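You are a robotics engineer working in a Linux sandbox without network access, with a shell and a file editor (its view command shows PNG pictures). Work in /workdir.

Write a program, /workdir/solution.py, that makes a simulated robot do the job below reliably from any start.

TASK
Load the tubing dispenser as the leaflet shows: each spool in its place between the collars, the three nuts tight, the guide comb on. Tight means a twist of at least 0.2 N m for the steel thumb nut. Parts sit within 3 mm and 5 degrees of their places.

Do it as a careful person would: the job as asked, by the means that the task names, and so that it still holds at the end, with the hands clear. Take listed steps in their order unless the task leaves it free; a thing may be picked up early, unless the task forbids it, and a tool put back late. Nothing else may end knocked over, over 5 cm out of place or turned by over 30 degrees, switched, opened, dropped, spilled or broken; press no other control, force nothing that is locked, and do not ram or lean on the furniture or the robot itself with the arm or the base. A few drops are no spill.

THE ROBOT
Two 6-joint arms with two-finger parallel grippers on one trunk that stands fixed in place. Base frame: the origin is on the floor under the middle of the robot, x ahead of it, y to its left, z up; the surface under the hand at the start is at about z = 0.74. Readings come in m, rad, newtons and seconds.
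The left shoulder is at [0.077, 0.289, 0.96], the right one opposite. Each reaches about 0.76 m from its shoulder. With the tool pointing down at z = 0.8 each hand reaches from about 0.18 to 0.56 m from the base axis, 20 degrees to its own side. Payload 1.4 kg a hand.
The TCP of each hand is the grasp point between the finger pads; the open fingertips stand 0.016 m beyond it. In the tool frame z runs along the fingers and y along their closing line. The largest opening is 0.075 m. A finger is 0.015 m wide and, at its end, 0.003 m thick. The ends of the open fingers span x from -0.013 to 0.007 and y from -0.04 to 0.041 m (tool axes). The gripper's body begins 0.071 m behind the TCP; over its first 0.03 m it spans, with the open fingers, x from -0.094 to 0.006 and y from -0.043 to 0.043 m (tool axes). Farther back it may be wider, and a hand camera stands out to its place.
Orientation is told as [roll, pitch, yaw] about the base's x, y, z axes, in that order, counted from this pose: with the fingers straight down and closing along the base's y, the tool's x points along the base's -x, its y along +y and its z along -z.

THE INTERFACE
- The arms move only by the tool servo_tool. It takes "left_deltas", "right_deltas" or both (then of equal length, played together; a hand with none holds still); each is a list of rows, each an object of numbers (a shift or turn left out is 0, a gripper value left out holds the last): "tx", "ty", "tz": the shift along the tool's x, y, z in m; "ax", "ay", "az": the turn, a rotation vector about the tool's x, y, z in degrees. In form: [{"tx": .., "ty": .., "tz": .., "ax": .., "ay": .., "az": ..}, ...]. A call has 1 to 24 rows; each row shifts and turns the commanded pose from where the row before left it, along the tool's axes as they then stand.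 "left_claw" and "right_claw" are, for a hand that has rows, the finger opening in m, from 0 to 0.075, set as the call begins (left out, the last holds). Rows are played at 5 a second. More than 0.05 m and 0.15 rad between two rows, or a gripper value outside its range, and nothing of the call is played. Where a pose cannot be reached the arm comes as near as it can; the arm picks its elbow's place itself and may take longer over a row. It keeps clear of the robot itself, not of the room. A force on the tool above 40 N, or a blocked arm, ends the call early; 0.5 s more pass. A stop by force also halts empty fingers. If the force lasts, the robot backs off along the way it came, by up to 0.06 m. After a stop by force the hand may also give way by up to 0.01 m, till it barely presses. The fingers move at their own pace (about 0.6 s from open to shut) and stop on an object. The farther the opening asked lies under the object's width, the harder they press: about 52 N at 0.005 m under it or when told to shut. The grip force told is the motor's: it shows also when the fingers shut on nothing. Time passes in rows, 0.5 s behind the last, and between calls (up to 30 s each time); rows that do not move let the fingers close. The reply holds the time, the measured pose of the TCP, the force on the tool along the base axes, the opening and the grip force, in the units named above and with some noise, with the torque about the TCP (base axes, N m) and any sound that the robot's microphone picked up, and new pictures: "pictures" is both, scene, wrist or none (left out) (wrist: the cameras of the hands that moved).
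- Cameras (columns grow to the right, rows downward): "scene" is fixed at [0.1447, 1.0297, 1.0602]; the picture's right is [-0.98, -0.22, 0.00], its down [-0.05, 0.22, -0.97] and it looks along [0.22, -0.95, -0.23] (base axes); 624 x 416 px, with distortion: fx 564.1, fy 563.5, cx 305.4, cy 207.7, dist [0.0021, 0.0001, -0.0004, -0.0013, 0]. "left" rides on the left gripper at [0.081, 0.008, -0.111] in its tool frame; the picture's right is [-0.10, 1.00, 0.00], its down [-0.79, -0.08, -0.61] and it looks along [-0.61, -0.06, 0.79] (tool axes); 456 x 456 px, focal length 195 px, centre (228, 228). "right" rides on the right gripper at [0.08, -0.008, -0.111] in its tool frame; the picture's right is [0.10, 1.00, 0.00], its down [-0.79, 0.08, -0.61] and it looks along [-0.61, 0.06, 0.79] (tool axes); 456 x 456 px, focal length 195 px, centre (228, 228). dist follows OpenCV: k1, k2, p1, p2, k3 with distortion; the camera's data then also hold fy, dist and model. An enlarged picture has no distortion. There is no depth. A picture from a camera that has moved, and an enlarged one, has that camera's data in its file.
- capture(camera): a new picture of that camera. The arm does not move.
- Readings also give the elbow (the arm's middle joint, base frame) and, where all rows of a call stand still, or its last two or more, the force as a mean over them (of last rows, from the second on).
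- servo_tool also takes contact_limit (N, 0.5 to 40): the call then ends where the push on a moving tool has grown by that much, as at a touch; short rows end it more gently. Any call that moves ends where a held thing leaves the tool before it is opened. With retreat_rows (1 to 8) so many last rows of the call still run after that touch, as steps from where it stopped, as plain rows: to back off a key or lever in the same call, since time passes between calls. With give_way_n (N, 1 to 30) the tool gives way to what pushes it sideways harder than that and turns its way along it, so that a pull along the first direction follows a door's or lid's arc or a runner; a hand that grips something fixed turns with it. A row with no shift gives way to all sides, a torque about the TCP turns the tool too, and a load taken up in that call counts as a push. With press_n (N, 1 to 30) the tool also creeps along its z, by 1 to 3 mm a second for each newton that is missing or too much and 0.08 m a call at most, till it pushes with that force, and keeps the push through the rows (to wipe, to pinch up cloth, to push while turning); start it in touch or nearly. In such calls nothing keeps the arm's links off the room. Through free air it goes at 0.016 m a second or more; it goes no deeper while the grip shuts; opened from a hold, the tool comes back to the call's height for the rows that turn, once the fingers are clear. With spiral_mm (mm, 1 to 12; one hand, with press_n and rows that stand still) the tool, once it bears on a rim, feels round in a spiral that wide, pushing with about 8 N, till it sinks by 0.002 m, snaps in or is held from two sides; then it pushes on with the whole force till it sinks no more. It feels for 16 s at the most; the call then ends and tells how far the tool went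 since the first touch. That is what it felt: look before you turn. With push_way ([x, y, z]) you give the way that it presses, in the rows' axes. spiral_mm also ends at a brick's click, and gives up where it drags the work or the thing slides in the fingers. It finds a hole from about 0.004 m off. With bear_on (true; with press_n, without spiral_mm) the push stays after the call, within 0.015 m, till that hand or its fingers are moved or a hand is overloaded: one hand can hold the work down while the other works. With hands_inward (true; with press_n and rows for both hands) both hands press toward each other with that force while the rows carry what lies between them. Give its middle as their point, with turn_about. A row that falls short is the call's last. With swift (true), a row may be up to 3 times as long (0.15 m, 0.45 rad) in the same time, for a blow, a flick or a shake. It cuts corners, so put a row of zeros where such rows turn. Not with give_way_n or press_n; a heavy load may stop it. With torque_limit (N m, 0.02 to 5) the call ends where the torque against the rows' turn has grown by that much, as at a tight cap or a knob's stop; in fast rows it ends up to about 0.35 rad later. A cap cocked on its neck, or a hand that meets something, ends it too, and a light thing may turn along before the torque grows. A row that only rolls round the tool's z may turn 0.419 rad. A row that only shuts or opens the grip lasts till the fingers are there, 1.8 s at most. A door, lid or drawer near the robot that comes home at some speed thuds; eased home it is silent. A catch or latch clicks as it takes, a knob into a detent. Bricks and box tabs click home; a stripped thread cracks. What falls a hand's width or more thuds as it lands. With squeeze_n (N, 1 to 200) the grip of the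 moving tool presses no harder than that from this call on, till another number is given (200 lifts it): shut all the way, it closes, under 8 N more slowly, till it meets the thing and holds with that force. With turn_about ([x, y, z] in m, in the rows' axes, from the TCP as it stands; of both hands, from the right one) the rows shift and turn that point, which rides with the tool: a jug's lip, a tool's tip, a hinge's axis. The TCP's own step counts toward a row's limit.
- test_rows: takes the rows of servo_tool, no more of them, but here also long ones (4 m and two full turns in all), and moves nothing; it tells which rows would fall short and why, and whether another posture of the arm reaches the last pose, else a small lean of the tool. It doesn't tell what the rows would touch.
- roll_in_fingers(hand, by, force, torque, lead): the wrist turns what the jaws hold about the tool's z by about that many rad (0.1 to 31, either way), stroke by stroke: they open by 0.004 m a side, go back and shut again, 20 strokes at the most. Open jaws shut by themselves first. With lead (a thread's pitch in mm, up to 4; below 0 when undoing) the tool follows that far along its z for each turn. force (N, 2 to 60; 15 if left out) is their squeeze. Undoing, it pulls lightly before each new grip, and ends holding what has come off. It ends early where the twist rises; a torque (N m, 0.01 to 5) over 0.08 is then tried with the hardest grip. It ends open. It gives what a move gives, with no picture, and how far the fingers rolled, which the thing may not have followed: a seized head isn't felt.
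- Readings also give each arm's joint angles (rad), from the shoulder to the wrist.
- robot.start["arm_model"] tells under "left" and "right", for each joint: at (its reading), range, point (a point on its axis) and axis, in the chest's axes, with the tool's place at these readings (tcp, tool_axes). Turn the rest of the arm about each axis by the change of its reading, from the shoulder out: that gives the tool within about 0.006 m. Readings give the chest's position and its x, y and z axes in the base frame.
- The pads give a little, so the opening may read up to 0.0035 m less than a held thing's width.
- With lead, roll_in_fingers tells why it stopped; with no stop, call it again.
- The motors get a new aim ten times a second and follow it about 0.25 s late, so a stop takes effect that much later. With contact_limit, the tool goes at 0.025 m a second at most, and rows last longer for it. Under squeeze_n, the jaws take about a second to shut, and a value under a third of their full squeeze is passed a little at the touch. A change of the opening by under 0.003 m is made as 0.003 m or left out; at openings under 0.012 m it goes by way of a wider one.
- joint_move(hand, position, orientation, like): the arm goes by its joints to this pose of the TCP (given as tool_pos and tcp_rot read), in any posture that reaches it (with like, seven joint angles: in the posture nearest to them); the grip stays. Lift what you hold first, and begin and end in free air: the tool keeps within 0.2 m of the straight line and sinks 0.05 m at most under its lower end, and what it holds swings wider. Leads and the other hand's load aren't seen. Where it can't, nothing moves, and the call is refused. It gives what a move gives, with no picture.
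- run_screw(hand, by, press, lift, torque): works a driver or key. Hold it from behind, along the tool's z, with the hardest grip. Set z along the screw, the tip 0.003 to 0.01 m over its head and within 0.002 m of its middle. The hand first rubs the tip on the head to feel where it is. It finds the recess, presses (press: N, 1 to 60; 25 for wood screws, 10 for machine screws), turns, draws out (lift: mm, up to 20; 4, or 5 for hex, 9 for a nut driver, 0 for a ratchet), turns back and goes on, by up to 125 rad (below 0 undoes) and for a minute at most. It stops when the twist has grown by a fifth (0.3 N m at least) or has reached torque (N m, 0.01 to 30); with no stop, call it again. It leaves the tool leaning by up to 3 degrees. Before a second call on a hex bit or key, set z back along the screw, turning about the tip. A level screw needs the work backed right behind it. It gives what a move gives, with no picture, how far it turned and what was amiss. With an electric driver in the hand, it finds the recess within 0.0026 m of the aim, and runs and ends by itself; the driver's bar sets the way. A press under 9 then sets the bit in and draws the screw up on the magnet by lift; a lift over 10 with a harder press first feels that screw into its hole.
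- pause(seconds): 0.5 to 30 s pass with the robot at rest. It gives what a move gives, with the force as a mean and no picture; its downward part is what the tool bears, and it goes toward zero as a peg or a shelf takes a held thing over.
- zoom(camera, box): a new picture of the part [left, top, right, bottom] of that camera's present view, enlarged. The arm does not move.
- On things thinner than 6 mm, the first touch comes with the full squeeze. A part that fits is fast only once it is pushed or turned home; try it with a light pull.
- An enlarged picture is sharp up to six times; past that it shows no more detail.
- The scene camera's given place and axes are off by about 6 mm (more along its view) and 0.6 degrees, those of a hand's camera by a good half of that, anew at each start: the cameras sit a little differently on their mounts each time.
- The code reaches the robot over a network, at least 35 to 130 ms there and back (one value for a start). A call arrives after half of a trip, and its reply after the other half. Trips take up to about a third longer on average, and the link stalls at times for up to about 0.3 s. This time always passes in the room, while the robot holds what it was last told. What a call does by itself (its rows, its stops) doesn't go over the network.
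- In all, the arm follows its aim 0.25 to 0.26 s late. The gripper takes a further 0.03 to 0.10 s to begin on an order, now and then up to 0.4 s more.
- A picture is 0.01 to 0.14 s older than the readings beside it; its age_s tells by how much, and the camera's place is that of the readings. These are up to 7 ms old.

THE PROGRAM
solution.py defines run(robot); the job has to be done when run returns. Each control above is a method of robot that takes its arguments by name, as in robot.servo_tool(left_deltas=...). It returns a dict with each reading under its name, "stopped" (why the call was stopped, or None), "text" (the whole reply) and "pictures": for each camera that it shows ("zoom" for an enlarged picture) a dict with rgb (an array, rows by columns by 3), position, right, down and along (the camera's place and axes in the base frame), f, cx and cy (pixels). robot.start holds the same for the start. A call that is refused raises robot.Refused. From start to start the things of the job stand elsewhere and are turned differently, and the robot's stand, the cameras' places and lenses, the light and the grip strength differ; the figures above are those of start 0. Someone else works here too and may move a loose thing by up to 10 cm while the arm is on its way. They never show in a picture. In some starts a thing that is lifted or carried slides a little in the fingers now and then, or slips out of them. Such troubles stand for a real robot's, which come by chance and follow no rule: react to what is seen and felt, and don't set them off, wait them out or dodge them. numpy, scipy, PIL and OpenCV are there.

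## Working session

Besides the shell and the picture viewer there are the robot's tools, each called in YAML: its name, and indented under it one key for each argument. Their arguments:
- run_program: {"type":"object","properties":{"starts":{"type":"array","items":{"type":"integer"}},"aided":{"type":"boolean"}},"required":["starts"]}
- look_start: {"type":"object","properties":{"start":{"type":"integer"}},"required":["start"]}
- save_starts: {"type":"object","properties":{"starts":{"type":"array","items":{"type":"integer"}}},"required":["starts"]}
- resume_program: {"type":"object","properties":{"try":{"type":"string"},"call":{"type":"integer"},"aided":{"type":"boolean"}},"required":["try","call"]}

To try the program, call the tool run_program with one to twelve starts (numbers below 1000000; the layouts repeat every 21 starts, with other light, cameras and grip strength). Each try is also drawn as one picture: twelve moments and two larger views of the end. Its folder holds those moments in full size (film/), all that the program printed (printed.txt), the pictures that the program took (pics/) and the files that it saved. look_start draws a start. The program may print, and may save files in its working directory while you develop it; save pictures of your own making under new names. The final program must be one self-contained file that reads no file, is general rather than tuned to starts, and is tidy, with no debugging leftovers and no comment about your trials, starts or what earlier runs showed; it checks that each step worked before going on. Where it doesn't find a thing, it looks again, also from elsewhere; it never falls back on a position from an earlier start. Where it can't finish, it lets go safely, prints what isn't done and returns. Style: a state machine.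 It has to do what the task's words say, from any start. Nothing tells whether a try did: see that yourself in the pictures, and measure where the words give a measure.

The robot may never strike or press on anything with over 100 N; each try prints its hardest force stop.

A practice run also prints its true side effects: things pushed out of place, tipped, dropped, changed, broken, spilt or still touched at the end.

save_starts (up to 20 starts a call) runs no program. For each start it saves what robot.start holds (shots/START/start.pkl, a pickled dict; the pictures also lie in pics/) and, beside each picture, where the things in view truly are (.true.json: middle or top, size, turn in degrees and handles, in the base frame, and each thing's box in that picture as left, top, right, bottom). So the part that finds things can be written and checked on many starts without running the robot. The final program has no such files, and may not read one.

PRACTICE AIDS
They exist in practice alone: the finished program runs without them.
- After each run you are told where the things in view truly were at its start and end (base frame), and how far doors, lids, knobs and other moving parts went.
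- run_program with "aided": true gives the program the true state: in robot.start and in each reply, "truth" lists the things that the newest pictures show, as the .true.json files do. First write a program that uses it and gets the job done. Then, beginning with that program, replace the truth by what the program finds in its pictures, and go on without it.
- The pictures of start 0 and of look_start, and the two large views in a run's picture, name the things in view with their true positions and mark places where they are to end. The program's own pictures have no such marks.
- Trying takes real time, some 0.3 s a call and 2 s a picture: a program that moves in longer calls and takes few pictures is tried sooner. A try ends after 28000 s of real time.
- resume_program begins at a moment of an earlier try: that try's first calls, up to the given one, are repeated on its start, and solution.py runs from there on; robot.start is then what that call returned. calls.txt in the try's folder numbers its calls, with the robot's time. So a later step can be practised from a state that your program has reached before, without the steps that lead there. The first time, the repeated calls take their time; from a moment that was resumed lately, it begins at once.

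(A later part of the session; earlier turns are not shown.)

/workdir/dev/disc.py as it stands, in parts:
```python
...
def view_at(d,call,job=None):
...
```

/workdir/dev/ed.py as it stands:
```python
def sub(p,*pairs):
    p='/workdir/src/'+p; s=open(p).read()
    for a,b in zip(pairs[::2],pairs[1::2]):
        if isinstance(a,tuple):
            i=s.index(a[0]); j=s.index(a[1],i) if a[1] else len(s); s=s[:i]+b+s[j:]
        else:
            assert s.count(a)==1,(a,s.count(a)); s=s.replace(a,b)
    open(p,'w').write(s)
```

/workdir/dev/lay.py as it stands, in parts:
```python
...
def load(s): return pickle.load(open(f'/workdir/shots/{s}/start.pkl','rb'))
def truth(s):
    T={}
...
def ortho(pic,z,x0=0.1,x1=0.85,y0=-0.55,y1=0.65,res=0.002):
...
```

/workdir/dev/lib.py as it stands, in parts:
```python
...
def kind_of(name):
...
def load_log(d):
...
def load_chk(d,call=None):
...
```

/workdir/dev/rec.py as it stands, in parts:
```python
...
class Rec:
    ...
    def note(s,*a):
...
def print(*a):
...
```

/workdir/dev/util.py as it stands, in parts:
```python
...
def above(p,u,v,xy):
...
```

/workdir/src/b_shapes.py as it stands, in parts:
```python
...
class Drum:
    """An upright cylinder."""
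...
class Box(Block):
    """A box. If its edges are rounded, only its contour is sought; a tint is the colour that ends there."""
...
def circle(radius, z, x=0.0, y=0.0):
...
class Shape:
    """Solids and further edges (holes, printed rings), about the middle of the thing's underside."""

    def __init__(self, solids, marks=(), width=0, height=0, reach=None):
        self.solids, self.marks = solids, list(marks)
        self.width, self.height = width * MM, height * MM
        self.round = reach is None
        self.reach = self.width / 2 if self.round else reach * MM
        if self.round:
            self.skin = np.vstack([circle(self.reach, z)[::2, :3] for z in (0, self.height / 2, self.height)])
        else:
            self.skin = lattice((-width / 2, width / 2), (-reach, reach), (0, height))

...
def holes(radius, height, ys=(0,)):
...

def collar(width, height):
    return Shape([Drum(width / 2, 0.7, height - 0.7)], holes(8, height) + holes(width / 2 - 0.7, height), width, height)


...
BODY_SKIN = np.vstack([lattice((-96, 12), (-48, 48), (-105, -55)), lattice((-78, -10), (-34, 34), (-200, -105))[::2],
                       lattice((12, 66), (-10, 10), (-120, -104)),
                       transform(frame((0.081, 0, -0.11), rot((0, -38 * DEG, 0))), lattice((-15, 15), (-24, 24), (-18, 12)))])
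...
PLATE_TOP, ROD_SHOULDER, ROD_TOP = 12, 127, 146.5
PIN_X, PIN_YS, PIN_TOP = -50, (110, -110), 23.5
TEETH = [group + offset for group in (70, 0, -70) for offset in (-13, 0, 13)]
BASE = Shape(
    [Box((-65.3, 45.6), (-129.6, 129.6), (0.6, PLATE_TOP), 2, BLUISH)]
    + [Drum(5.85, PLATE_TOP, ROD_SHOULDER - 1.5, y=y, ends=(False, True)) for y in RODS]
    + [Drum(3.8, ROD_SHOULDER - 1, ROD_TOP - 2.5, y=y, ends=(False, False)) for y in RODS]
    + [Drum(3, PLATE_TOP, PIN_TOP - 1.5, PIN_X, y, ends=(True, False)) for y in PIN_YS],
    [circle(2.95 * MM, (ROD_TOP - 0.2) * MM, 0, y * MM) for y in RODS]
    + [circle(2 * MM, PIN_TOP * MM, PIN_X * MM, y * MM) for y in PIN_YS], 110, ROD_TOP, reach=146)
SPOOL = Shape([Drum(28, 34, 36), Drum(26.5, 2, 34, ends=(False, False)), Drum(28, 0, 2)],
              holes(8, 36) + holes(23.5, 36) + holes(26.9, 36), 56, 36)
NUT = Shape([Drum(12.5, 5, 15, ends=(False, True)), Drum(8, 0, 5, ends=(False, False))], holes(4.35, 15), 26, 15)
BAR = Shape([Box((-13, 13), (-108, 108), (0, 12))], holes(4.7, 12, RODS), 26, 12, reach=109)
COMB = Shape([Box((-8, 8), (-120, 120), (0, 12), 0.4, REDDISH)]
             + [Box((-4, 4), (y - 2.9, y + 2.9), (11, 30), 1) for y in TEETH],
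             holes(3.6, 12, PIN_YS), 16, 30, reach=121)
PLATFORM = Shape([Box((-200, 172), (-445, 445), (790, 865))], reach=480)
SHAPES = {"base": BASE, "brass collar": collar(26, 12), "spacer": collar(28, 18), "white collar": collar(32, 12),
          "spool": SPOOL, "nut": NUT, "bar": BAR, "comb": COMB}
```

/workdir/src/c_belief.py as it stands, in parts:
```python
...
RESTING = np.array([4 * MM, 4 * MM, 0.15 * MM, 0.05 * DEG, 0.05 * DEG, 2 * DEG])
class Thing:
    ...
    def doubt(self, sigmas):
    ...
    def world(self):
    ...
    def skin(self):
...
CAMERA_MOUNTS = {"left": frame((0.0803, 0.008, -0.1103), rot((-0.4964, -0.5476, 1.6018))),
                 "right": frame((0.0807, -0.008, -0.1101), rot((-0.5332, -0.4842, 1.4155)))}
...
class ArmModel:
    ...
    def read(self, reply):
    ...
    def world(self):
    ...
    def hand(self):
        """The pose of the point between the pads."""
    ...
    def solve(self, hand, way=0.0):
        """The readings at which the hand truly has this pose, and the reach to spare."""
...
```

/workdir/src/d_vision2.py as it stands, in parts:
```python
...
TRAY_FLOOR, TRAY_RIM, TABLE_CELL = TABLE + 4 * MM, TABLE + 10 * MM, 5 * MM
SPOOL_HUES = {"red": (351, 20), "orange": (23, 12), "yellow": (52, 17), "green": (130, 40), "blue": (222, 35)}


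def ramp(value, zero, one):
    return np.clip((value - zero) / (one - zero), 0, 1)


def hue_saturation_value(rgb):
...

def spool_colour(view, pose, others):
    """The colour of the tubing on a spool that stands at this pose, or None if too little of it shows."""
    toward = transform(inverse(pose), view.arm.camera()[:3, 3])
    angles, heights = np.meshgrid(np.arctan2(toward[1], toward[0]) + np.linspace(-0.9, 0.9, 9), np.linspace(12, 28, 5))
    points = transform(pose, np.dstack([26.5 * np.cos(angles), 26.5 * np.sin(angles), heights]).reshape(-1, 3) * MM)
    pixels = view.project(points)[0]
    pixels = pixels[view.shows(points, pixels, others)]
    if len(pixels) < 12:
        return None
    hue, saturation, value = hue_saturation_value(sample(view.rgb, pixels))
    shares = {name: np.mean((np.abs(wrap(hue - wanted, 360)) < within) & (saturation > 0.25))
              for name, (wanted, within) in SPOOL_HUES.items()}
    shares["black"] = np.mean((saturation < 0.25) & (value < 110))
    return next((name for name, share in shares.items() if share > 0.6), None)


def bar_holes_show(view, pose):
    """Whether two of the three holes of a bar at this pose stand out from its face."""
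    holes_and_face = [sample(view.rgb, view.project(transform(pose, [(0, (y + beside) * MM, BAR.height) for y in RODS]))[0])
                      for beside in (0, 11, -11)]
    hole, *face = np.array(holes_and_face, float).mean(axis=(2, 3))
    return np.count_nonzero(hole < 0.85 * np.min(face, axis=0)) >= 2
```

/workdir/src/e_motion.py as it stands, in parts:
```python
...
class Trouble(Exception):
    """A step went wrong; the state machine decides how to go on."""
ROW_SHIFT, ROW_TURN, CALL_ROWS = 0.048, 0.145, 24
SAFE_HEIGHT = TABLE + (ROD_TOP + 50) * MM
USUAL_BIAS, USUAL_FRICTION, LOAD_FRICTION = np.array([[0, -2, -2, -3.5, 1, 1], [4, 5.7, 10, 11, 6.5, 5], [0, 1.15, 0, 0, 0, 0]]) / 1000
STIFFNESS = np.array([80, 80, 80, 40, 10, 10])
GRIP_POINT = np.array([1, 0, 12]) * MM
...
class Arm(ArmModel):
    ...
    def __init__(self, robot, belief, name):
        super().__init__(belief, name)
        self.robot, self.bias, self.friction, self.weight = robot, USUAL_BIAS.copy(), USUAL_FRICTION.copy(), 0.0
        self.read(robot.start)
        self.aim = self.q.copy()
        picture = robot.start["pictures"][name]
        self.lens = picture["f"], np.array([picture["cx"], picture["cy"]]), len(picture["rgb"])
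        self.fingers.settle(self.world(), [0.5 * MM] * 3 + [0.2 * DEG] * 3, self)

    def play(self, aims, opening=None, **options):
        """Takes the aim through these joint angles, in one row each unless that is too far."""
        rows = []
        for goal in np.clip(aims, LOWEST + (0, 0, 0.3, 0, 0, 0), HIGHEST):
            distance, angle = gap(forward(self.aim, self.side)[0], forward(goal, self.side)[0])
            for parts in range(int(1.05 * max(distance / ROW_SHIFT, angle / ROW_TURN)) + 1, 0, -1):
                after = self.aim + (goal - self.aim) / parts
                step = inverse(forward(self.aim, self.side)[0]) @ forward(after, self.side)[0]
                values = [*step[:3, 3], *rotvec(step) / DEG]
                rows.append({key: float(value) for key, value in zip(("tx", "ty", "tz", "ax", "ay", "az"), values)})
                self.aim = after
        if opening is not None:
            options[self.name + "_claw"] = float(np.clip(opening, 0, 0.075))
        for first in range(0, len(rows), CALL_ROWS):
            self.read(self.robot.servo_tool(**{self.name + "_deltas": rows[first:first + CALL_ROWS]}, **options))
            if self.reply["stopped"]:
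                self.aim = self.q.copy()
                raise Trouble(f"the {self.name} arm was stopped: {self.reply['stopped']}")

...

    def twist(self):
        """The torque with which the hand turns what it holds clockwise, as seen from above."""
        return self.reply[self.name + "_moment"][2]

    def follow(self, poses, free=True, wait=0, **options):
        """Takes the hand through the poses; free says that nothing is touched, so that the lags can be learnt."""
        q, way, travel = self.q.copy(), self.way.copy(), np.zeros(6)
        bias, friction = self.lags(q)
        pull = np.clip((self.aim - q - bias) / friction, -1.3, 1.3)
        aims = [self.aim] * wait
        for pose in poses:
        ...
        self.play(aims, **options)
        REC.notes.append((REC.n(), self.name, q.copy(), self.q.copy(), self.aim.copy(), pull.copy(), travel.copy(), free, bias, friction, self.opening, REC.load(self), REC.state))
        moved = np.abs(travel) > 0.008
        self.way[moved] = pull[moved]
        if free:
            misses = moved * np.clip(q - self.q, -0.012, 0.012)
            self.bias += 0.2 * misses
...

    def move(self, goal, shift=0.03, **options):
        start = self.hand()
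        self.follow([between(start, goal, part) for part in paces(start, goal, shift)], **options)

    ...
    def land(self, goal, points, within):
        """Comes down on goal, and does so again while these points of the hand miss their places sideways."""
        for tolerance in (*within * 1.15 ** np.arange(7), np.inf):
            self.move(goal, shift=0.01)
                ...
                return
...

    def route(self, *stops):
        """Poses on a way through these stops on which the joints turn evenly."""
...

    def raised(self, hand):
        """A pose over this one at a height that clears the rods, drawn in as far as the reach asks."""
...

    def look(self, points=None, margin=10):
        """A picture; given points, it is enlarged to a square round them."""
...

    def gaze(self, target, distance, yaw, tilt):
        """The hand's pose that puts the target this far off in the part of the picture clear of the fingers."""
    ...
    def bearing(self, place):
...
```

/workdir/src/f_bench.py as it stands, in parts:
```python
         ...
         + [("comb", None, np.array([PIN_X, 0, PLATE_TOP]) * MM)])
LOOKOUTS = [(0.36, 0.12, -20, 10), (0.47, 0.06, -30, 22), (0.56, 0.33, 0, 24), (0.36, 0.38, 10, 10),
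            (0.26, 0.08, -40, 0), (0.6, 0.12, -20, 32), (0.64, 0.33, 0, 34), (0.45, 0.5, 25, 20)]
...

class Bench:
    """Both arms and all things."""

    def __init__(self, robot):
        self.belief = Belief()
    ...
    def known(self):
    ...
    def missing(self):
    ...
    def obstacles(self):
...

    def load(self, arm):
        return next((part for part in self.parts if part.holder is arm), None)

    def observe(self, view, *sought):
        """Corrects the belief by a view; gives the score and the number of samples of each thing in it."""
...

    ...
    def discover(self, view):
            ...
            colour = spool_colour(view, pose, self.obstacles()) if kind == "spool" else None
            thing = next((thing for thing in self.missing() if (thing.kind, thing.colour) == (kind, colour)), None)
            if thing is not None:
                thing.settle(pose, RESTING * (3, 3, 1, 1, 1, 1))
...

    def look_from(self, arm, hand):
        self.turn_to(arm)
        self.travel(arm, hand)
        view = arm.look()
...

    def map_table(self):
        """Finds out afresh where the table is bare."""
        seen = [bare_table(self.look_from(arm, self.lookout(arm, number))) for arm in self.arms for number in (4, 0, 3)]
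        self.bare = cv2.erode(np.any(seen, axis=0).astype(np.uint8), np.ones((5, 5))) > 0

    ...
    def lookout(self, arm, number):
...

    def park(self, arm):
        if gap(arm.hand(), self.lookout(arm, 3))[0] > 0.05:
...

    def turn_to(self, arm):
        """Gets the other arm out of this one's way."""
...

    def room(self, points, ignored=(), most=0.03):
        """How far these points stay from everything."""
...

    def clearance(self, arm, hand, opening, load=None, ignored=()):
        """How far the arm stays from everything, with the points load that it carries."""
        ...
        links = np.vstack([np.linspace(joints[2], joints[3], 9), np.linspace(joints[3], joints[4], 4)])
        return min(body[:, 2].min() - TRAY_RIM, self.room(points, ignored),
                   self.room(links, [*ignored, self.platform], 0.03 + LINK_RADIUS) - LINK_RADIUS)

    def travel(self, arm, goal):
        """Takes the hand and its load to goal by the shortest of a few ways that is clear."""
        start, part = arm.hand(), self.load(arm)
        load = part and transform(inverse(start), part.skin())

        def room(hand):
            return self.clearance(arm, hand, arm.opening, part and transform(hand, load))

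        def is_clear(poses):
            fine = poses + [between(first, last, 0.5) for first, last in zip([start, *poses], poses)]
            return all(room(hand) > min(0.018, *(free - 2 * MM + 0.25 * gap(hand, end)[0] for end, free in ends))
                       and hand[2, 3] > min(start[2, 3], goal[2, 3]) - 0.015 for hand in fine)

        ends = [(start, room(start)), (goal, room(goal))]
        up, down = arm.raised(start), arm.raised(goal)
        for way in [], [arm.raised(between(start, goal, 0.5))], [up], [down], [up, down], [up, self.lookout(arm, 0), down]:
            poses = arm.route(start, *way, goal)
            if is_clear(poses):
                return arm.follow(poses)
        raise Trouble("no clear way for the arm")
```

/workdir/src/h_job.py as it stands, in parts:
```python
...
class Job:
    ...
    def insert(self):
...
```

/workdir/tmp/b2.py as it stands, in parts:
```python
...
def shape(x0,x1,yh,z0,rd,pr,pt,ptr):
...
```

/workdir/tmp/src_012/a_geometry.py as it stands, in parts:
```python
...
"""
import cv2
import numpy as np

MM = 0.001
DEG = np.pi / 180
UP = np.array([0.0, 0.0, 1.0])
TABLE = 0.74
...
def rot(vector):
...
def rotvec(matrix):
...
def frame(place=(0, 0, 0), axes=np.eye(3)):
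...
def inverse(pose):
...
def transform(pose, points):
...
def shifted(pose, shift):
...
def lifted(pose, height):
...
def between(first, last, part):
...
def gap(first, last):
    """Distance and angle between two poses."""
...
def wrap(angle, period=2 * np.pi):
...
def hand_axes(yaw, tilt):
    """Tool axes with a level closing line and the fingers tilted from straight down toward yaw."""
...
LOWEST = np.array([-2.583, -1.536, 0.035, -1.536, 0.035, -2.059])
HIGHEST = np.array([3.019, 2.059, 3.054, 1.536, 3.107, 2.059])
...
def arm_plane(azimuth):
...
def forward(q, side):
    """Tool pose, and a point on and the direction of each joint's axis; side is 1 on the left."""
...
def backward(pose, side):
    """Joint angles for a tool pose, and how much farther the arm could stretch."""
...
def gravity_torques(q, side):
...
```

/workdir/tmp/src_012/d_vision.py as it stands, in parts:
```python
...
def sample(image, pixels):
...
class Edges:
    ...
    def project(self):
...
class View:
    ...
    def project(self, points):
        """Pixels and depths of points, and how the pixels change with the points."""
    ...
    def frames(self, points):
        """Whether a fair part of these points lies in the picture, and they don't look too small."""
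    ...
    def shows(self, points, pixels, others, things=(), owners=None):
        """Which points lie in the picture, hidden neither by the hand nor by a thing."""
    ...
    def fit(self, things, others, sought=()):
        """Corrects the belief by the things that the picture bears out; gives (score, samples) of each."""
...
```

```bash
cd /workdir; grep -h STOPPED runs/*/notes.txt | cut -d' ' -f2- | sort | uniq -c; cat > tmp/y1.py <<'E'
import sys; sys.path.insert(0,'/workdir/dev')
from lib import *
from lay import truth
B=pickle.load(open('/workdir/tmp/bases.pkl','rb'))
for s in range(20):
    T=[t for t in truth(s) if kind_of(t['name']) and 'tray' not in t['name']]; c=np.array([t['centre'] for t in T])
    print(s,'base %.2f %.2f %.0f'%B[s][:3],len(T),'x %.2f %.2f y %.2f %.2f'%(c[:,0].min(),c[:,0].max(),c[:,1].min(),c[:,1].max()),'bar',[(t['centre'][:2],t['yaw']) for t in T if 'bar' in t['name']][:1])
for x,y,z,t in ((0.25,0.3,1.05,0),(0.25,0.3,1.05,25),(0.28,0.3,1.05,25),(0.3,0.3,1.08,30),(0.24,0.3,1.02,15)):
    q,sp=backward(frame((x,y,z),hand_axes(0,t*DEG)),1); print(x,y,z,t,q,forward(q,1)[1][2:5].ravel())
E
python3 tmp/y1.py; python3 - <<'E'
import pickle,glob
for f in sorted(glob.glob('/workdir/runs/*/log.pkl')):
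    try: log=pickle.load(open(f,'rb'))
    except Exception: continue
    log=log[0] if isinstance(log,tuple) else log
    for n,kw,r in log:
        if isinstance(r,dict) and r.get('stopped'): print(f,[l for l in r['text'].split('\n') if not l.startswith(('left','right','chest','clock'))])
E
```

```text
      1 STOPPED stopped in row 8 (right hand): the arm was blocked (forearm on something outside); the commanded pose is now the measured one
0 base 0.37 0.08 0 16 x 0.27 0.45 y -0.29 0.42 bar [([0.276, 0.112], 95.0)]
1 base 0.44 0.07 0 16 x 0.28 0.51 y -0.28 0.45 bar [([0.285, 0.059], -86.0)]
2 base 0.53 0.05 0 16 x 0.38 0.68 y -0.37 0.36 bar [([0.676, -0.074], 89.0)]
3 base 0.41 0.20 -1 16 x 0.34 0.57 y -0.23 0.51 bar [([0.34, 0.153], -89.0)]
4 base 0.42 0.03 0 16 x 0.31 0.56 y -0.37 0.40 bar [([0.559, -0.027], -80.0)]
5 base 0.52 0.05 0 16 x 0.42 0.63 y -0.37 0.43 bar [([0.42, 0.043], 78.0)]
6 base 0.47 0.14 -1 16 x 0.36 0.59 y -0.22 0.49 bar [([0.364, 0.06], -98.0)]
7 base 0.39 -0.10 -90 16 x 0.27 0.50 y -0.38 0.32 bar [([0.274, -0.056], -99.0)]
8 base 0.47 0.03 0 16 x 0.38 0.66 y -0.40 0.43 bar [([0.658, 0.07], 86.0)]
9 base 0.52 0.11 0 16 x 0.38 0.62 y -0.28 0.46 bar [([0.422, 0.114], -95.0)]
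10 base 0.43 0.05 0 16 x 0.28 0.58 y -0.38 0.38 bar [([0.319, -0.029], 101.0)]
11 base 0.52 0.04 0 16 x 0.42 0.64 y -0.34 0.40 bar [([0.425, -0.023], -80.0)]
12 base 0.48 0.07 1 16 x 0.35 0.61 y -0.34 0.38 bar [([0.346, 0.059], -88.0)]
13 base 0.48 0.08 0 16 x 0.37 0.55 y -0.29 0.39 bar [([0.372, 0.067], -88.0)]
14 base 0.53 0.08 0 16 x 0.41 0.63 y -0.33 0.42 bar [([0.416, 0.112], 92.0)]
15 base 0.38 0.15 0 16 x 0.24 0.50 y -0.30 0.48 bar [([0.263, 0.073], 82.0)]
16 base 0.58 -0.01 0 16 x 0.44 0.68 y -0.38 0.40 bar [([0.47, 0.024], -96.0)]
17 base 0.48 0.02 1 16 x 0.34 0.59 y -0.39 0.39 bar [([0.36, 0.073], -96.0)]
18 base 0.53 0.03 0 16 x 0.38 0.61 y -0.34 0.43 bar [([0.431, -0.002], -95.0)]
19 base 0.48 0.19 0 16 x 0.37 0.58 y -0.19 0.57 bar [([0.373, 0.242], -100.0)]
0.25 0.3 1.05 0 [-0.   -0.11  1.65  1.6   1.57 -0.  ] [0.05 0.3  1.22 0.29 0.3  1.29 0.29 0.3  1.22]
0.25 0.3 1.05 25 [-0.   -0.5   1.92  1.28  1.57 -0.  ] [-0.05  0.3   1.19  0.19  0.3   1.29  0.22  0.3   1.22]
0.28 0.3 1.05 25 [-0.   -0.39  1.87  1.23  1.57 -0.  ] [-0.02  0.3   1.2   0.22  0.3   1.29  0.25  0.3   1.22]
0.3 0.3 1.08 30 [-0.   -0.36  1.75  1.23  1.57 -0.  ] [-0.01  0.3   1.21  0.22  0.3   1.31  0.25  0.3   1.25]
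0.24 0.3 1.02 15 [-0.   -0.41  1.97  1.31  1.57 -0.  ] [-0.02  0.3   1.2   0.22  0.3   1.26  0.24  0.3   1.19]Traceback (most recent call last):
  File "<stdin>", line 6, in <module>
ValueError: too many values to unpack (expected 3)
```

```bash
cd /workdir; cat > tmp/y2.py <<'E'
import sys; sys.path.insert(0,'/workdir/dev')
from lib import *
job=load_chk('/workdir/runs/027_start14',30); arm=job.bench.arms[1]
for x,y,yaw,tilt in LOOKOUTS+[(0.27,0.32,0,0),(0.27,0.32,0,5),(0.24,0.32,0,-5),(0.22,0.3,0,-10),(0.38,0.33,5,10),(0.38,0.36,20,15),(0.42,0.42,30,25),(0.36,0.42,40,25),(0.4,0.45,40,30),(0.56,0.32,0,24)]:
    h=arm.gaze(np.array([x,y,TABLE]),0.35,yaw*DEG,tilt*DEG); q,sp=arm.solve(h); P=forward(q,1)[1]
    print((x,y,yaw,tilt),'hand',h[:3,3],'cam',transform(h,CAMERA_MOUNTS['left'][:3,3]),'ymax %.3f %.3f'%(transform(h,BODY_SKIN)[:,1].max(),P[2:5,1].max()+0.055),q,'%.3f'%sp)
print(CAMERA_MOUNTS['left'])
E
python3 tmp/y2.py; grep -n "STOPPED" -B3 -A3 runs/027_start3/notes.txt
```

```text
(0.36, 0.12, -20, 10) hand [0.35 0.11 0.98] cam [0.26 0.16 1.07] ymax 0.179 0.304 [0.57 0.28 1.49 1.17 1.62 0.25] 0.055
(0.47, 0.06, -30, 22) hand [0.42 0.08 0.97] cam [0.32 0.15 1.04] ymax 0.172 0.293 [0.56 0.38 1.41 0.94 1.59 0.07] 0.087
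(0.56, 0.33, 0, 24) hand [0.5  0.32 0.97] cam [0.38 0.33 1.04] ymax 0.370 0.373 [-0.05  0.4   1.4   0.89  1.57 -0.01] 0.085
(0.36, 0.38, 10, 10) hand [0.35 0.37 0.98] cam [0.26 0.36 1.07] ymax 0.433 0.424 [-0.22  0.1   1.71  1.13  1.58 -0.01] 0.061
(0.26, 0.08, -40, 0) hand [0.28 0.05 0.98] cam [0.23 0.11 1.09] ymax 0.137 0.262 [0.84 0.41 1.34 1.36 1.57 0.17] 0.026
(0.6, 0.12, -20, 32) hand [0.51 0.15 0.96] cam [0.39 0.2  1.01] ymax 0.219 0.312 [0.34 0.43 1.44 0.68 1.58 0.03] 0.091
(0.64, 0.33, 0, 34) hand [0.54 0.32 0.96] cam [0.41 0.33 1.  ] ymax 0.370 0.373 [-0.04  0.4   1.5   0.61  1.56 -0.  ] 0.100
(0.45, 0.5, 25, 20) hand [0.41 0.47 0.97] cam [0.3  0.43 1.05] ymax 0.546 0.517 [-0.45  0.27  1.54  0.95  1.58  0.02] 0.088
(0.27, 0.32, 0, 0) hand [0.3  0.31 0.98] cam [0.22 0.32 1.09] ymax 0.360 0.363 [-0.03  0.05  1.79  1.27  1.58  0.01] 0.039
(0.27, 0.32, 0, 5) hand [0.28 0.31 0.98] cam [0.19 0.32 1.08] ymax 0.360 0.362 [-0.03 -0.11  1.93  1.21  1.58  0.  ] 0.049
(0.24, 0.32, 0, -5) hand [0.3  0.31 0.97] cam [0.22 0.32 1.09] ymax 0.360 0.363 [-0.03  0.09  1.78  1.33  1.58  0.01] 0.031
(0.22, 0.3, 0, -10) hand [0.3  0.29 0.97] cam [0.24 0.3  1.09] ymax 0.340 0.352 [0.04 0.17 1.74 1.38 1.57 0.07] 0.023
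(0.38, 0.33, 5, 10) hand [0.37 0.32 0.98] cam [0.28 0.32 1.07] ymax 0.377 0.374 [-0.06  0.15  1.65  1.13  1.59  0.06] 0.060
(0.38, 0.36, 20, 15) hand [0.36 0.34 0.98] cam [0.25 0.31 1.06] ymax 0.415 0.394 [-0.13  0.02  1.81  1.03  1.64  0.24] 0.075
(0.42, 0.42, 30, 25) hand [0.36 0.38 0.97] cam [0.26 0.33 1.03] ymax 0.452 0.415 [-0.21 -0.08  1.96  0.81  1.72  0.32] 0.108
(0.36, 0.42, 40, 25) hand [0.31 0.37 0.97] cam [0.22 0.3  1.03] ymax 0.448 0.401 [-0.2  -0.27  2.11  0.88  1.79  0.49] 0.098
(0.4, 0.45, 40, 30) hand [0.34 0.39 0.96] cam [0.24 0.31 1.02] ymax 0.460 0.409 [-0.22 -0.23  2.13  0.74  1.82  0.45] 0.120
(0.56, 0.32, 0, 24) hand [0.5  0.31 0.97] cam [0.38 0.32 1.04] ymax 0.360 0.363 [-0.02  0.39  1.4   0.89  1.58  0.01] 0.085
[[-0.1  -0.79 -0.61  0.08]
 [ 1.   -0.08 -0.06  0.01]
 [ 0.   -0.61  0.79 -0.11]
 [ 0.    0.    0.    1.  ]]
39-[19]    fit  | nut 0.23/61
40-[21]    fit base 0.92/110 | nut 0.35/61 nut 0.27/61
41-[23]    fit  | white 0.35/96 nut 0.36/61 nut 0.37/61
42:[24] STOPPED stopped in row 8 (right hand): the arm was blocked (forearm on something outside); the commanded pose is now the measured one
43-[24] PRINT Step 1: the right arm was stopped: stopped in row 8 (right hand): the arm was blocked (forearm on something outside); the commanded pose is now the measured one.
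44-[24] == recover 0
45-[24] PRINT Traceback (most recent call last):
```

View /workdir/runs/027_start3/film.png

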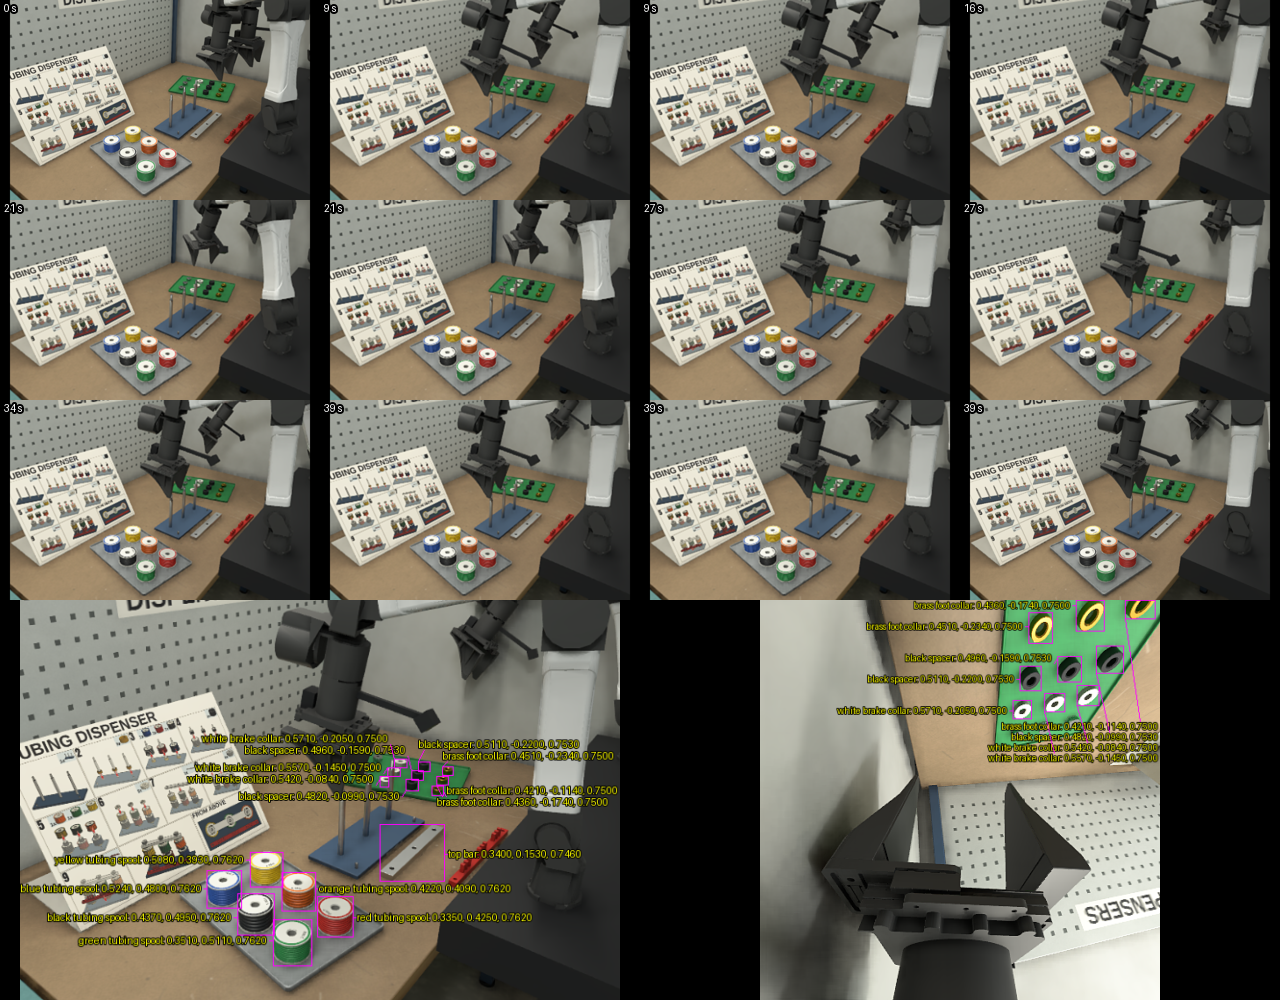

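```bash
cd /workdir; cat > tmp/c1.py <<'E'
import sys; sys.path.insert(0,'/workdir/dev')
from lib import *
from disc import view_at
R={}
for s in (0,5,7,9,11,14,19):
    d=f'/workdir/runs/027_start{s}'; log,_=load_log(d); C=pickle.load(open(d+'/chk.pkl','rb')); k=min(C); job=load_chk(d,k)
    for c in range(1,k+1):
        if log[c][0]!='capture': continue
        _,v=view_at(d,c,job)
        for t in job.bench.known():
            if t.kind=='spool' and v.frames(t.skin()):
                t.doubt(RESTING*.5); sc,n=v.fit([t],job.bench.obstacles(),[t])[t]
                if sc<0.42: continue
                pts=transform(t.world(),circle(25.2*MM,36*MM)[:,:3]); px=v.project(pts)[0]; px=px[v.shows(pts,px,[])]
                if len(px)<25: continue
                face=sample(v.rgb,v.project(transform(t.world(),circle(20*MM,36*MM)[:,:3]))[0]).reshape(-1,3); ring=sample(v.rgb,px).reshape(-1,3)
                rel=np.median(ring,0)/np.median(face,0)
                h,sa,va=hue_saturation_value(rel.reshape(1,1,3))
                R.setdefault(t.colour,[]).append((h.item(),sa.item(),va.item(),spool_colour(v,t.world(),job.bench.obstacles())==t.colour))
for k,v in R.items():
    v=np.array(v); v[:,0]=np.where(v[:,0]>300,v[:,0]-360,v[:,0]); print(k,len(v),v.min(0),v.max(0),v.mean(0))
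E
python3 tmp/c1.py
```

```text
orange 27 [10.6   0.14  0.87  0.  ] [25.6   0.64  0.96  0.  ] [17.37  0.35  0.91  0.  ]
yellow 23 [39.94  0.16  0.95  0.  ] [60.    0.56  1.    0.  ] [49.34  0.31  0.97  0.  ]
black 17 [0.   0.   0.36 0.  ] [273.07   0.06   0.78   0.  ] [197.53   0.02   0.54   0.  ]
blue 14 [224.94   0.11   0.67   0.  ] [234.52   0.43   0.86   0.  ] [229.58   0.25   0.75   0.  ]
red 16 [-13.43   0.13   0.73   0.  ] [3.28 0.56 0.93 0.  ] [-1.15  0.37  0.81  0.  ]
green 4 [129.27   0.1    0.61   0.  ] [136.08   0.38   0.8    0.  ] [132.78   0.19   0.7    0.  ]
```

```bash
cd /workdir; cp -r src tmp/src_027; cat > tmp/e1.py <<'E'
import sys; sys.path.insert(0,'/workdir/dev')
from ed import sub
sub('b_shapes.py','(0.6, PLATE_TOP)','(2.7, PLATE_TOP)','(110, -110), 23.5','(110, -110), 23.2','circle(2 * MM, PIN_TOP','circle(1.9 * MM, PIN_TOP',
 '''    def __init__(self, solids, marks=(), width=0, height=0, reach=None):
        self.solids, self.marks = solids, list(marks)
''','''    def __init__(self, solids, marks=(), width=0, height=0, reach=None, weight=0.0):
        self.solids, self.marks, self.weight = solids, list(marks), weight
''',
 '''def collar(width, height):
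    return Shape([Drum(width / 2, 0.7, height - 0.7)], holes(8, height) + holes(width / 2 - 0.7, height), width, height)
''','''def collar(width, height, weight):
    return Shape([Drum(width / 2, 0.7, height - 0.7)], holes(8, height) + holes(width / 2 - 0.7, height),
                 width, height, weight=weight)
''',
 'holes(26.9, 36), 56, 36)','holes(26.9, 36), 56, 36, weight=0.55)',
 'holes(4.35, 15), 26, 15)','holes(4.35, 15), 26, 15,\n            weight=0.55)',
 '26, 12, reach=109)','26, 12, reach=109, weight=1.5)','16, 30, reach=121)','16, 30, reach=121, weight=0.9)',
 ('SHAPES = {',None),'''PARKED_HAND = Box((-100, 100), (-65, 65), (-300, 20))
SHAPES = {"base": BASE, "brass collar": collar(26, 12, 0.5), "spacer": collar(28, 18, 0.15),
          "white collar": collar(32, 12, 0.1), "spool": SPOOL, "nut": NUT, "bar": BAR, "comb": COMB}

''')
sub('d_vision2.py',('SPOOL_HUES = ','\n\n\ndef ramp'),'SPOOL_HUES = {"red": -3, "orange": 17, "yellow": 50, "green": 133, "blue": 229}',
 ('def spool_colour','def bar_holes_show'),'''def spool_colour(view, pose, others):
    """The colour of the ring printed on a spool at this pose, or None if none shows."""
    shades = []
    for radius in (25.2 * MM, 20 * MM):
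        points = transform(pose, circle(radius, SPOOL.height)[:, :3])
        pixels = view.project(points)[0]
        pixels = pixels[view.shows(points + 2 * MM * UP, pixels, others)]
        if len(pixels) < 15:
            return None
        shades.append(np.median(sample(view.rgb, pixels), axis=0) + 1)
    hue, saturation, value = hue_saturation_value((shades[0] / shades[1])[None]).ravel()
    if saturation < (0.08 if value > 0.5 else 0.25):
        return "black" if value < 0.85 else None
    return min(SPOOL_HUES, key=lambda name: abs(wrap(hue - SPOOL_HUES[name], 360)))


''')
sub('e_motion.py',('USUAL_BIAS,','STIFFNESS ='),'''BIAS = np.array([0, -2, -2, -1, 0, 0.5]) / 1000
FRICTION = np.array([4.4, 4.2, 9, 10.3, 8, 6.4]) / 1000
LOAD_FRICTION = np.array([0, 1.26, 0, 0, 0, 0]) / 1000
''',
 '''        self.robot, self.bias, self.friction, self.weight = robot, USUAL_BIAS.copy(), USUAL_FRICTION.copy(), 0.0
        self.read(robot.start)
        self.aim = self.q.copy()
''','''        self.robot = robot
        self.read(robot.start)
        self.aim, self.command = self.q, forward(self.q, self.side)[0]
''',
 ('    def play(','    def twist('),'''    def load(self):
        return next((thing for thing in self.belief.members
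                     if getattr(thing, "holder", None) is self and thing is not self.fingers), None)

    def play(self, aims, opening=None, **options):
        """Takes the aim through these joint angles, in one row each unless that is too far."""
        path = [self.aim]
        for goal in np.clip(aims, LOWEST + (0, 0, 0.3, 0, 0, 0), HIGHEST):
            distance, angle = gap(forward(path[-1], self.side)[0], forward(goal, self.side)[0])
            path += list(np.linspace(path[-1], goal, int(1.05 * max(distance / ROW_SHIFT, angle / ROW_TURN)) + 2)[1:])
        if opening is not None:
            options[self.name + "_claw"] = float(np.clip(opening, 0, 0.075))
        for first in range(1, len(path), CALL_ROWS):
            self.send(path[first:first + CALL_ROWS], options)

    def send(self, aims, options):
        """One call. The rows are rounded as the robot rounds them, so that the commanded pose stays known."""
        rows, command = [], self.command
        for aim in aims:
            step = inverse(command) @ forward(aim, self.side)[0]
            shift, turn = step[:3, 3].round(4), (rotvec(step) / DEG).round(2)
            command = command @ frame(shift, rot(turn * DEG))
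            rows.append(dict(zip(("tx", "ty", "tz", "ax", "ay", "az"), [*shift.tolist(), *turn.tolist()])))
        self.read(self.robot.servo_tool(**{self.name + "_deltas": rows}, **options))
        self.aim, self.command = aims[-1], command
        if self.reply["stopped"]:
            self.aim, self.command = self.q, forward(self.q, self.side)[0]
            raise Trouble(f"the {self.name} arm was {self.reply['stopped']}")

    def grip(self, opening, **options):
        self.play([self.aim], opening, **options)

    def lags(self, q):
        """How far the aim must lead the joints to hold them here, and how much more to move them."""
        pose, points, axes = forward(q, self.side)
        weight = self.load().shape.weight if self.load() else 0.0
        return (BIAS + weight * np.cross(axes, pose[:3, 3] - points)[:, 2] / STIFFNESS,
                FRICTION + LOAD_FRICTION * np.abs(gravity_torques(q, self.side)))

''',
 '''    def follow(self, poses, free=True, wait=0, **options):
        """Takes the hand through the poses; free says that nothing is touched, so that the lags can be learnt."""
''','''    def follow(self, poses, wait=0, **options):
        """Takes the hand through the poses, after so many rows of waiting."""
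''',
 'travel.copy(), free, bias','travel.copy(), True, bias',
 ('        if free:\n','\n    def move('),'',
 ('        for tolerance in (*within','    def route('),'''        allowance = np.zeros(3)
        for tolerance in (*within * 1.15 ** np.arange(7), np.inf):
            self.move(shifted(goal, allowance), shift=0.01)
            misses = transform(goal, points) - transform(self.hand(), points)
            REC.note("   land", misses[:, :2].ravel() / MM, "high", -misses[:, 2] / MM)
            if (np.linalg.norm(misses[:, :2], axis=1).max() < tolerance
                    and np.abs(misses[:, 2]).max() < 2 * MM + tolerance / 2):
                return
            allowance = np.clip(allowance + 0.35 * misses.mean(0), -2.5 * MM, 2.5 * MM)
            self.move(lifted(goal, 0.012), shift=0.012)

''')
sub('f_bench.py',('LOOKOUTS =','\n\n\nclass Bench'),'''LOOKOUTS = [(0.36, 0.12, -20, 10), (0.47, 0.06, -30, 22), (0.56, 0.32, 0, 24), (0.27, 0.32, 0, 5),
            (0.26, 0.08, -40, 0), (0.4, 0.33, 3, 12), (0.6, 0.12, -20, 32), (0.64, 0.32, 0, 34)]
PARKING = 3
GOOD_SCORE, LINK_RADIUS = 0.42, 0.04''',
 ('    def load(self','    def observe('),'',
 '''            thing = next((thing for thing in self.missing() if (thing.kind, thing.colour) == (kind, colour)), None)
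''','''            missing = [thing for thing in self.missing() if thing.kind == kind]
            thing = next((thing for thing in missing if thing.colour == colour or (not colour and len(missing) == 1)), None)
''',
 'for number in (4, 0, 3)]','for number in (4, 0, 5)]',
 ('    def park(','    def room('),'''    def other(self, arm):
        return self.arms[arm is self.arms[0]]

    def park(self, arm):
        if gap(arm.hand(), self.lookout(arm, PARKING))[0] > 0.03:
            self.travel(arm, self.lookout(arm, PARKING))

''',
 '''        self.turn_to(arm)
        self.travel(arm, hand)''','''        self.park(self.other(arm))
        self.travel(arm, hand)''',
 '''        return min(body[:, 2].min() - TRAY_RIM, self.room(points, ignored),
''','''        parked = inverse(self.lookout(self.other(arm), PARKING))
        return min(body[:, 2].min() - TRAY_RIM, self.room(points, ignored), PARKED_HAND.distance(transform(parked, points)),
''',
 ('    def travel(',None),'''    def travel(self, arm, goal):
        """Takes the hand and its load to goal by the shortest way that is clear, over two stops at the most."""
        start, part = arm.hand(), arm.load()
        load = part and transform(inverse(start), part.skin())

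        def room(hand):
            return self.clearance(arm, hand, arm.opening, part and transform(hand, load))

        @functools.cache
        def is_clear(first, last, margin):
            poses = arm.route(stops[first], stops[last])
            poses += [between(before, after, 0.5) for before, after in zip([stops[first], *poses], poses)]
            return all(room(hand) > min(margin, *(free - 2 * MM + 0.25 * gap(hand, end)[0] for end, free in ends))
                       and hand[2, 3] > min(start[2, 3], goal[2, 3]) - 0.015 for hand in poses)

        ends = [(start, room(start)), (goal, room(goal))]
        stops = [start, goal] + [stop for hand in (start, between(start, goal, 0.5), goal) for stop in arm.above(hand)]
        apart = [[np.dot(gap(first, last), (1, 0.1)) + 0.03 for last in stops] for first in stops]
        for margin in (0.018, 0.006):
            free = [number for number in range(2, len(stops)) if room(stops[number]) > margin]
            ways = [(0, *via, 1) for count in range(3) for via in itertools.permutations(free, count)]
            for way in sorted(ways, key=lambda way: sum(apart[first][last] for first, last in zip(way, way[1:]))):
                if all(is_clear(first, last, margin) for first, last in sorted(zip(way, way[1:]), key=min)):
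                    REC.note("   way", way, margin)
                    return arm.follow(arm.route(*(stops[number] for number in way)))
        raise Trouble("the arm has no clear way")

''')
sub('e_motion.py',('    def raised(','    def look('),'''    def above(self, hand):
        """The poses within reach among some that lie above this one and nearer to the shoulder."""
        inward = -arm_plane(self.bearing(hand[:3, 3]))[0]
        poses = [shifted(hand, back * inward + up * UP) for back in (0, 0.04, 0.09, 0.16) for up in (0.02, 0.06, 0.11, 0.18)]
        return [pose for pose in poses if pose[2, 3] < HIGHEST_HAND and self.solve(pose)[1] > 5 * MM]

''','SAFE_HEIGHT = TABLE + (ROD_TOP + 50) * MM','SAFE_HEIGHT, HIGHEST_HAND = TABLE + 0.19, TABLE + 0.29')
sub('a_geometry.py','import cv2\n','import functools\nimport itertools\n\nimport cv2\n')
E
python3 tmp/e1.py; grep -n "raised\|free=\|turn_to\|bench.load\|reset_aim\|self.load" src/*.py; grep -h "fit bar\|== pick.*bar\|== pick.*comb" runs/027_start{11,14,19}/notes.txt | head -40
```

```text
src/a_geometry.py:150:    raised = np.arctan2(far, high) - np.arctan2(FOREARM * np.sin(bend), UPPER_ARM + FOREARM * np.cos(bend))
src/a_geometry.py:152:    q = np.array([-side * azimuth, raised, bend + ELBOW_BEND, pitch - raised - bend - ELBOW_BEND,
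src/e_motion.py:71:        weight = self.load().shape.weight if self.load() else 0.0
src/h_job.py:58:            outlooks = [(arm, arm.raised(arm.gaze(place, 0.27, arm.bearing(place) + turn, 12 * DEG))) for turn in (0, -0.5, 0.5)]
src/h_job.py:66:        return self.carry if any(map(bench.load, bench.arms)) else self.choose
src/h_job.py:72:            part = bench.load(arm)
src/h_job.py:75:            if bench.load(arm) is None and arm.opening < self.plan.grasp.opening - 3 * MM and arm is self.plan.arm:
src/h_job.py:78:                arm.move(lifted(arm.hand(), 0.035), free=False)
src/h_job.py:79:            arm.reset_aim()
src/h_job.py:108:        bench.turn_to(arm)
src/h_job.py:159:        arm.move(self.hand_for(lifted(spot, -2 * MM)), shift=0.008, free=False)
src/h_job.py:205:            arm.move(self.hand_for(self.goal(gate + 0.016)), shift=0.01, free=False)
src/h_job.py:207:        arm.move(self.hand_for(self.goal(self.plan.goal.short)), shift=0.012, free=False)
src/h_job.py:222:        self.swing(0, sweep, gate - 3 * MM, hold, free=False)
src/h_job.py:224:        arm.move(lifted(arm.hand(), 9 * MM), shift=0.005, free=False)
src/h_job.py:229:        arm.move(lifted(arm.hand(), before - self.height()), free=False)
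src/h_job.py:255:        self.bench.turn_to(station.arm)
src/h_job.py:280:            self.swing(0, sweep, self.height(), grasp.hand, free=False, wait=6, opening=0, squeeze_n=20)
src/h_job.py:299:                self.swing(first, last, 0, grasp.hand, free=False)
[3]    fit bar 0.85/214 | 
[323] == pick 15 bar right tilt 48 merit -0.09 
[326]    fit bar 0.80/184 | base 0.40/155 brass 0.25/4 space 0.30/10 comb 0.17/139
[328]    fit bar 0.97/184 | 
[332]    fit bar 0.85/168 | base 0.34/89
[335]    fit bar 0.77/168 | 
[349]    fit bar 0.75/167 | 
[359]    fit bar 0.79/175 | 
[641] == pick 19 comb left tilt 25 merit 1.07 aside [40. -2.]
[657] == pick 19 comb left tilt 40 merit 0.88 
[3]    fit bar 0.92/228 | 
[320] == pick 15 bar left tilt 48 merit 0.57 
[324]    fit bar 0.88/170 | base 0.31/143 space 0.42/12
[326]    fit bar 0.87/184 | base 0.22/80
[334]    fit bar 0.81/166 | base 0.26/94
[337]    fit bar 0.73/167 | 
[355]    fit bar 0.80/113 | 
[727] == pick 19 comb left tilt 40 merit 0.86 
[3]    fit bar 0.94/228 | 
[318] == pick 15 bar left tilt 24 merit 0.71 
[322]    fit bar 0.91/170 | base 0.40/93
[324]    fit bar 0.93/182 | 
[328]    fit bar 0.86/170 | 
[331]    fit bar 0.90/170 | 
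[339]    fit bar 0.91/124 | spool 0.38/16 white 0.20/10
[616] == pick 19 comb left tilt 10 merit 1.11 aside [36.  8.]
[634] == pick 19 comb left tilt 40 merit 0.94 
```

```bash
cd /workdir; cat > tmp/o3.py <<'E'
import sys; sys.path.insert(0,'/workdir/dev')
from lay import *
ims=[]
for s in (2,8,4,16):
    d=load(s); im,X,Y=ortho(d['pictures']['scene'],0.75,0.2,0.85,-0.5,0.55,0.00125)
    for c in ('left','right'):
        i2,_,_=ortho(d['pictures'][c],0.75,0.2,0.85,-0.5,0.55,0.00125)
        if c=='left': ims.append(im)
        else: ims.append(i2)
cv2.imwrite('/workdir/tmp/a.png',np.vstack([np.hstack(ims[i:i+2]) for i in range(0,8,2)])[...,::-1])
for s in (2,8,16): print([(t['name'],t['centre'],t['yaw']) for t in truth(s) if not any(k in t['name'] for k in ('spool','collar','spacer'))])
E
python3 tmp/o3.py
```

```text
[('top bar', [0.676, -0.074, 0.746], 89.0), ('tube guide comb', [0.424, 0.042, 0.755], -81.0), ('steel thumb nut', [0.584, -0.258, 0.751], -101.0)]
[('top bar', [0.658, 0.07, 0.746], 86.0)]
[('top bar', [0.47, 0.024, 0.746], -96.0)]
```

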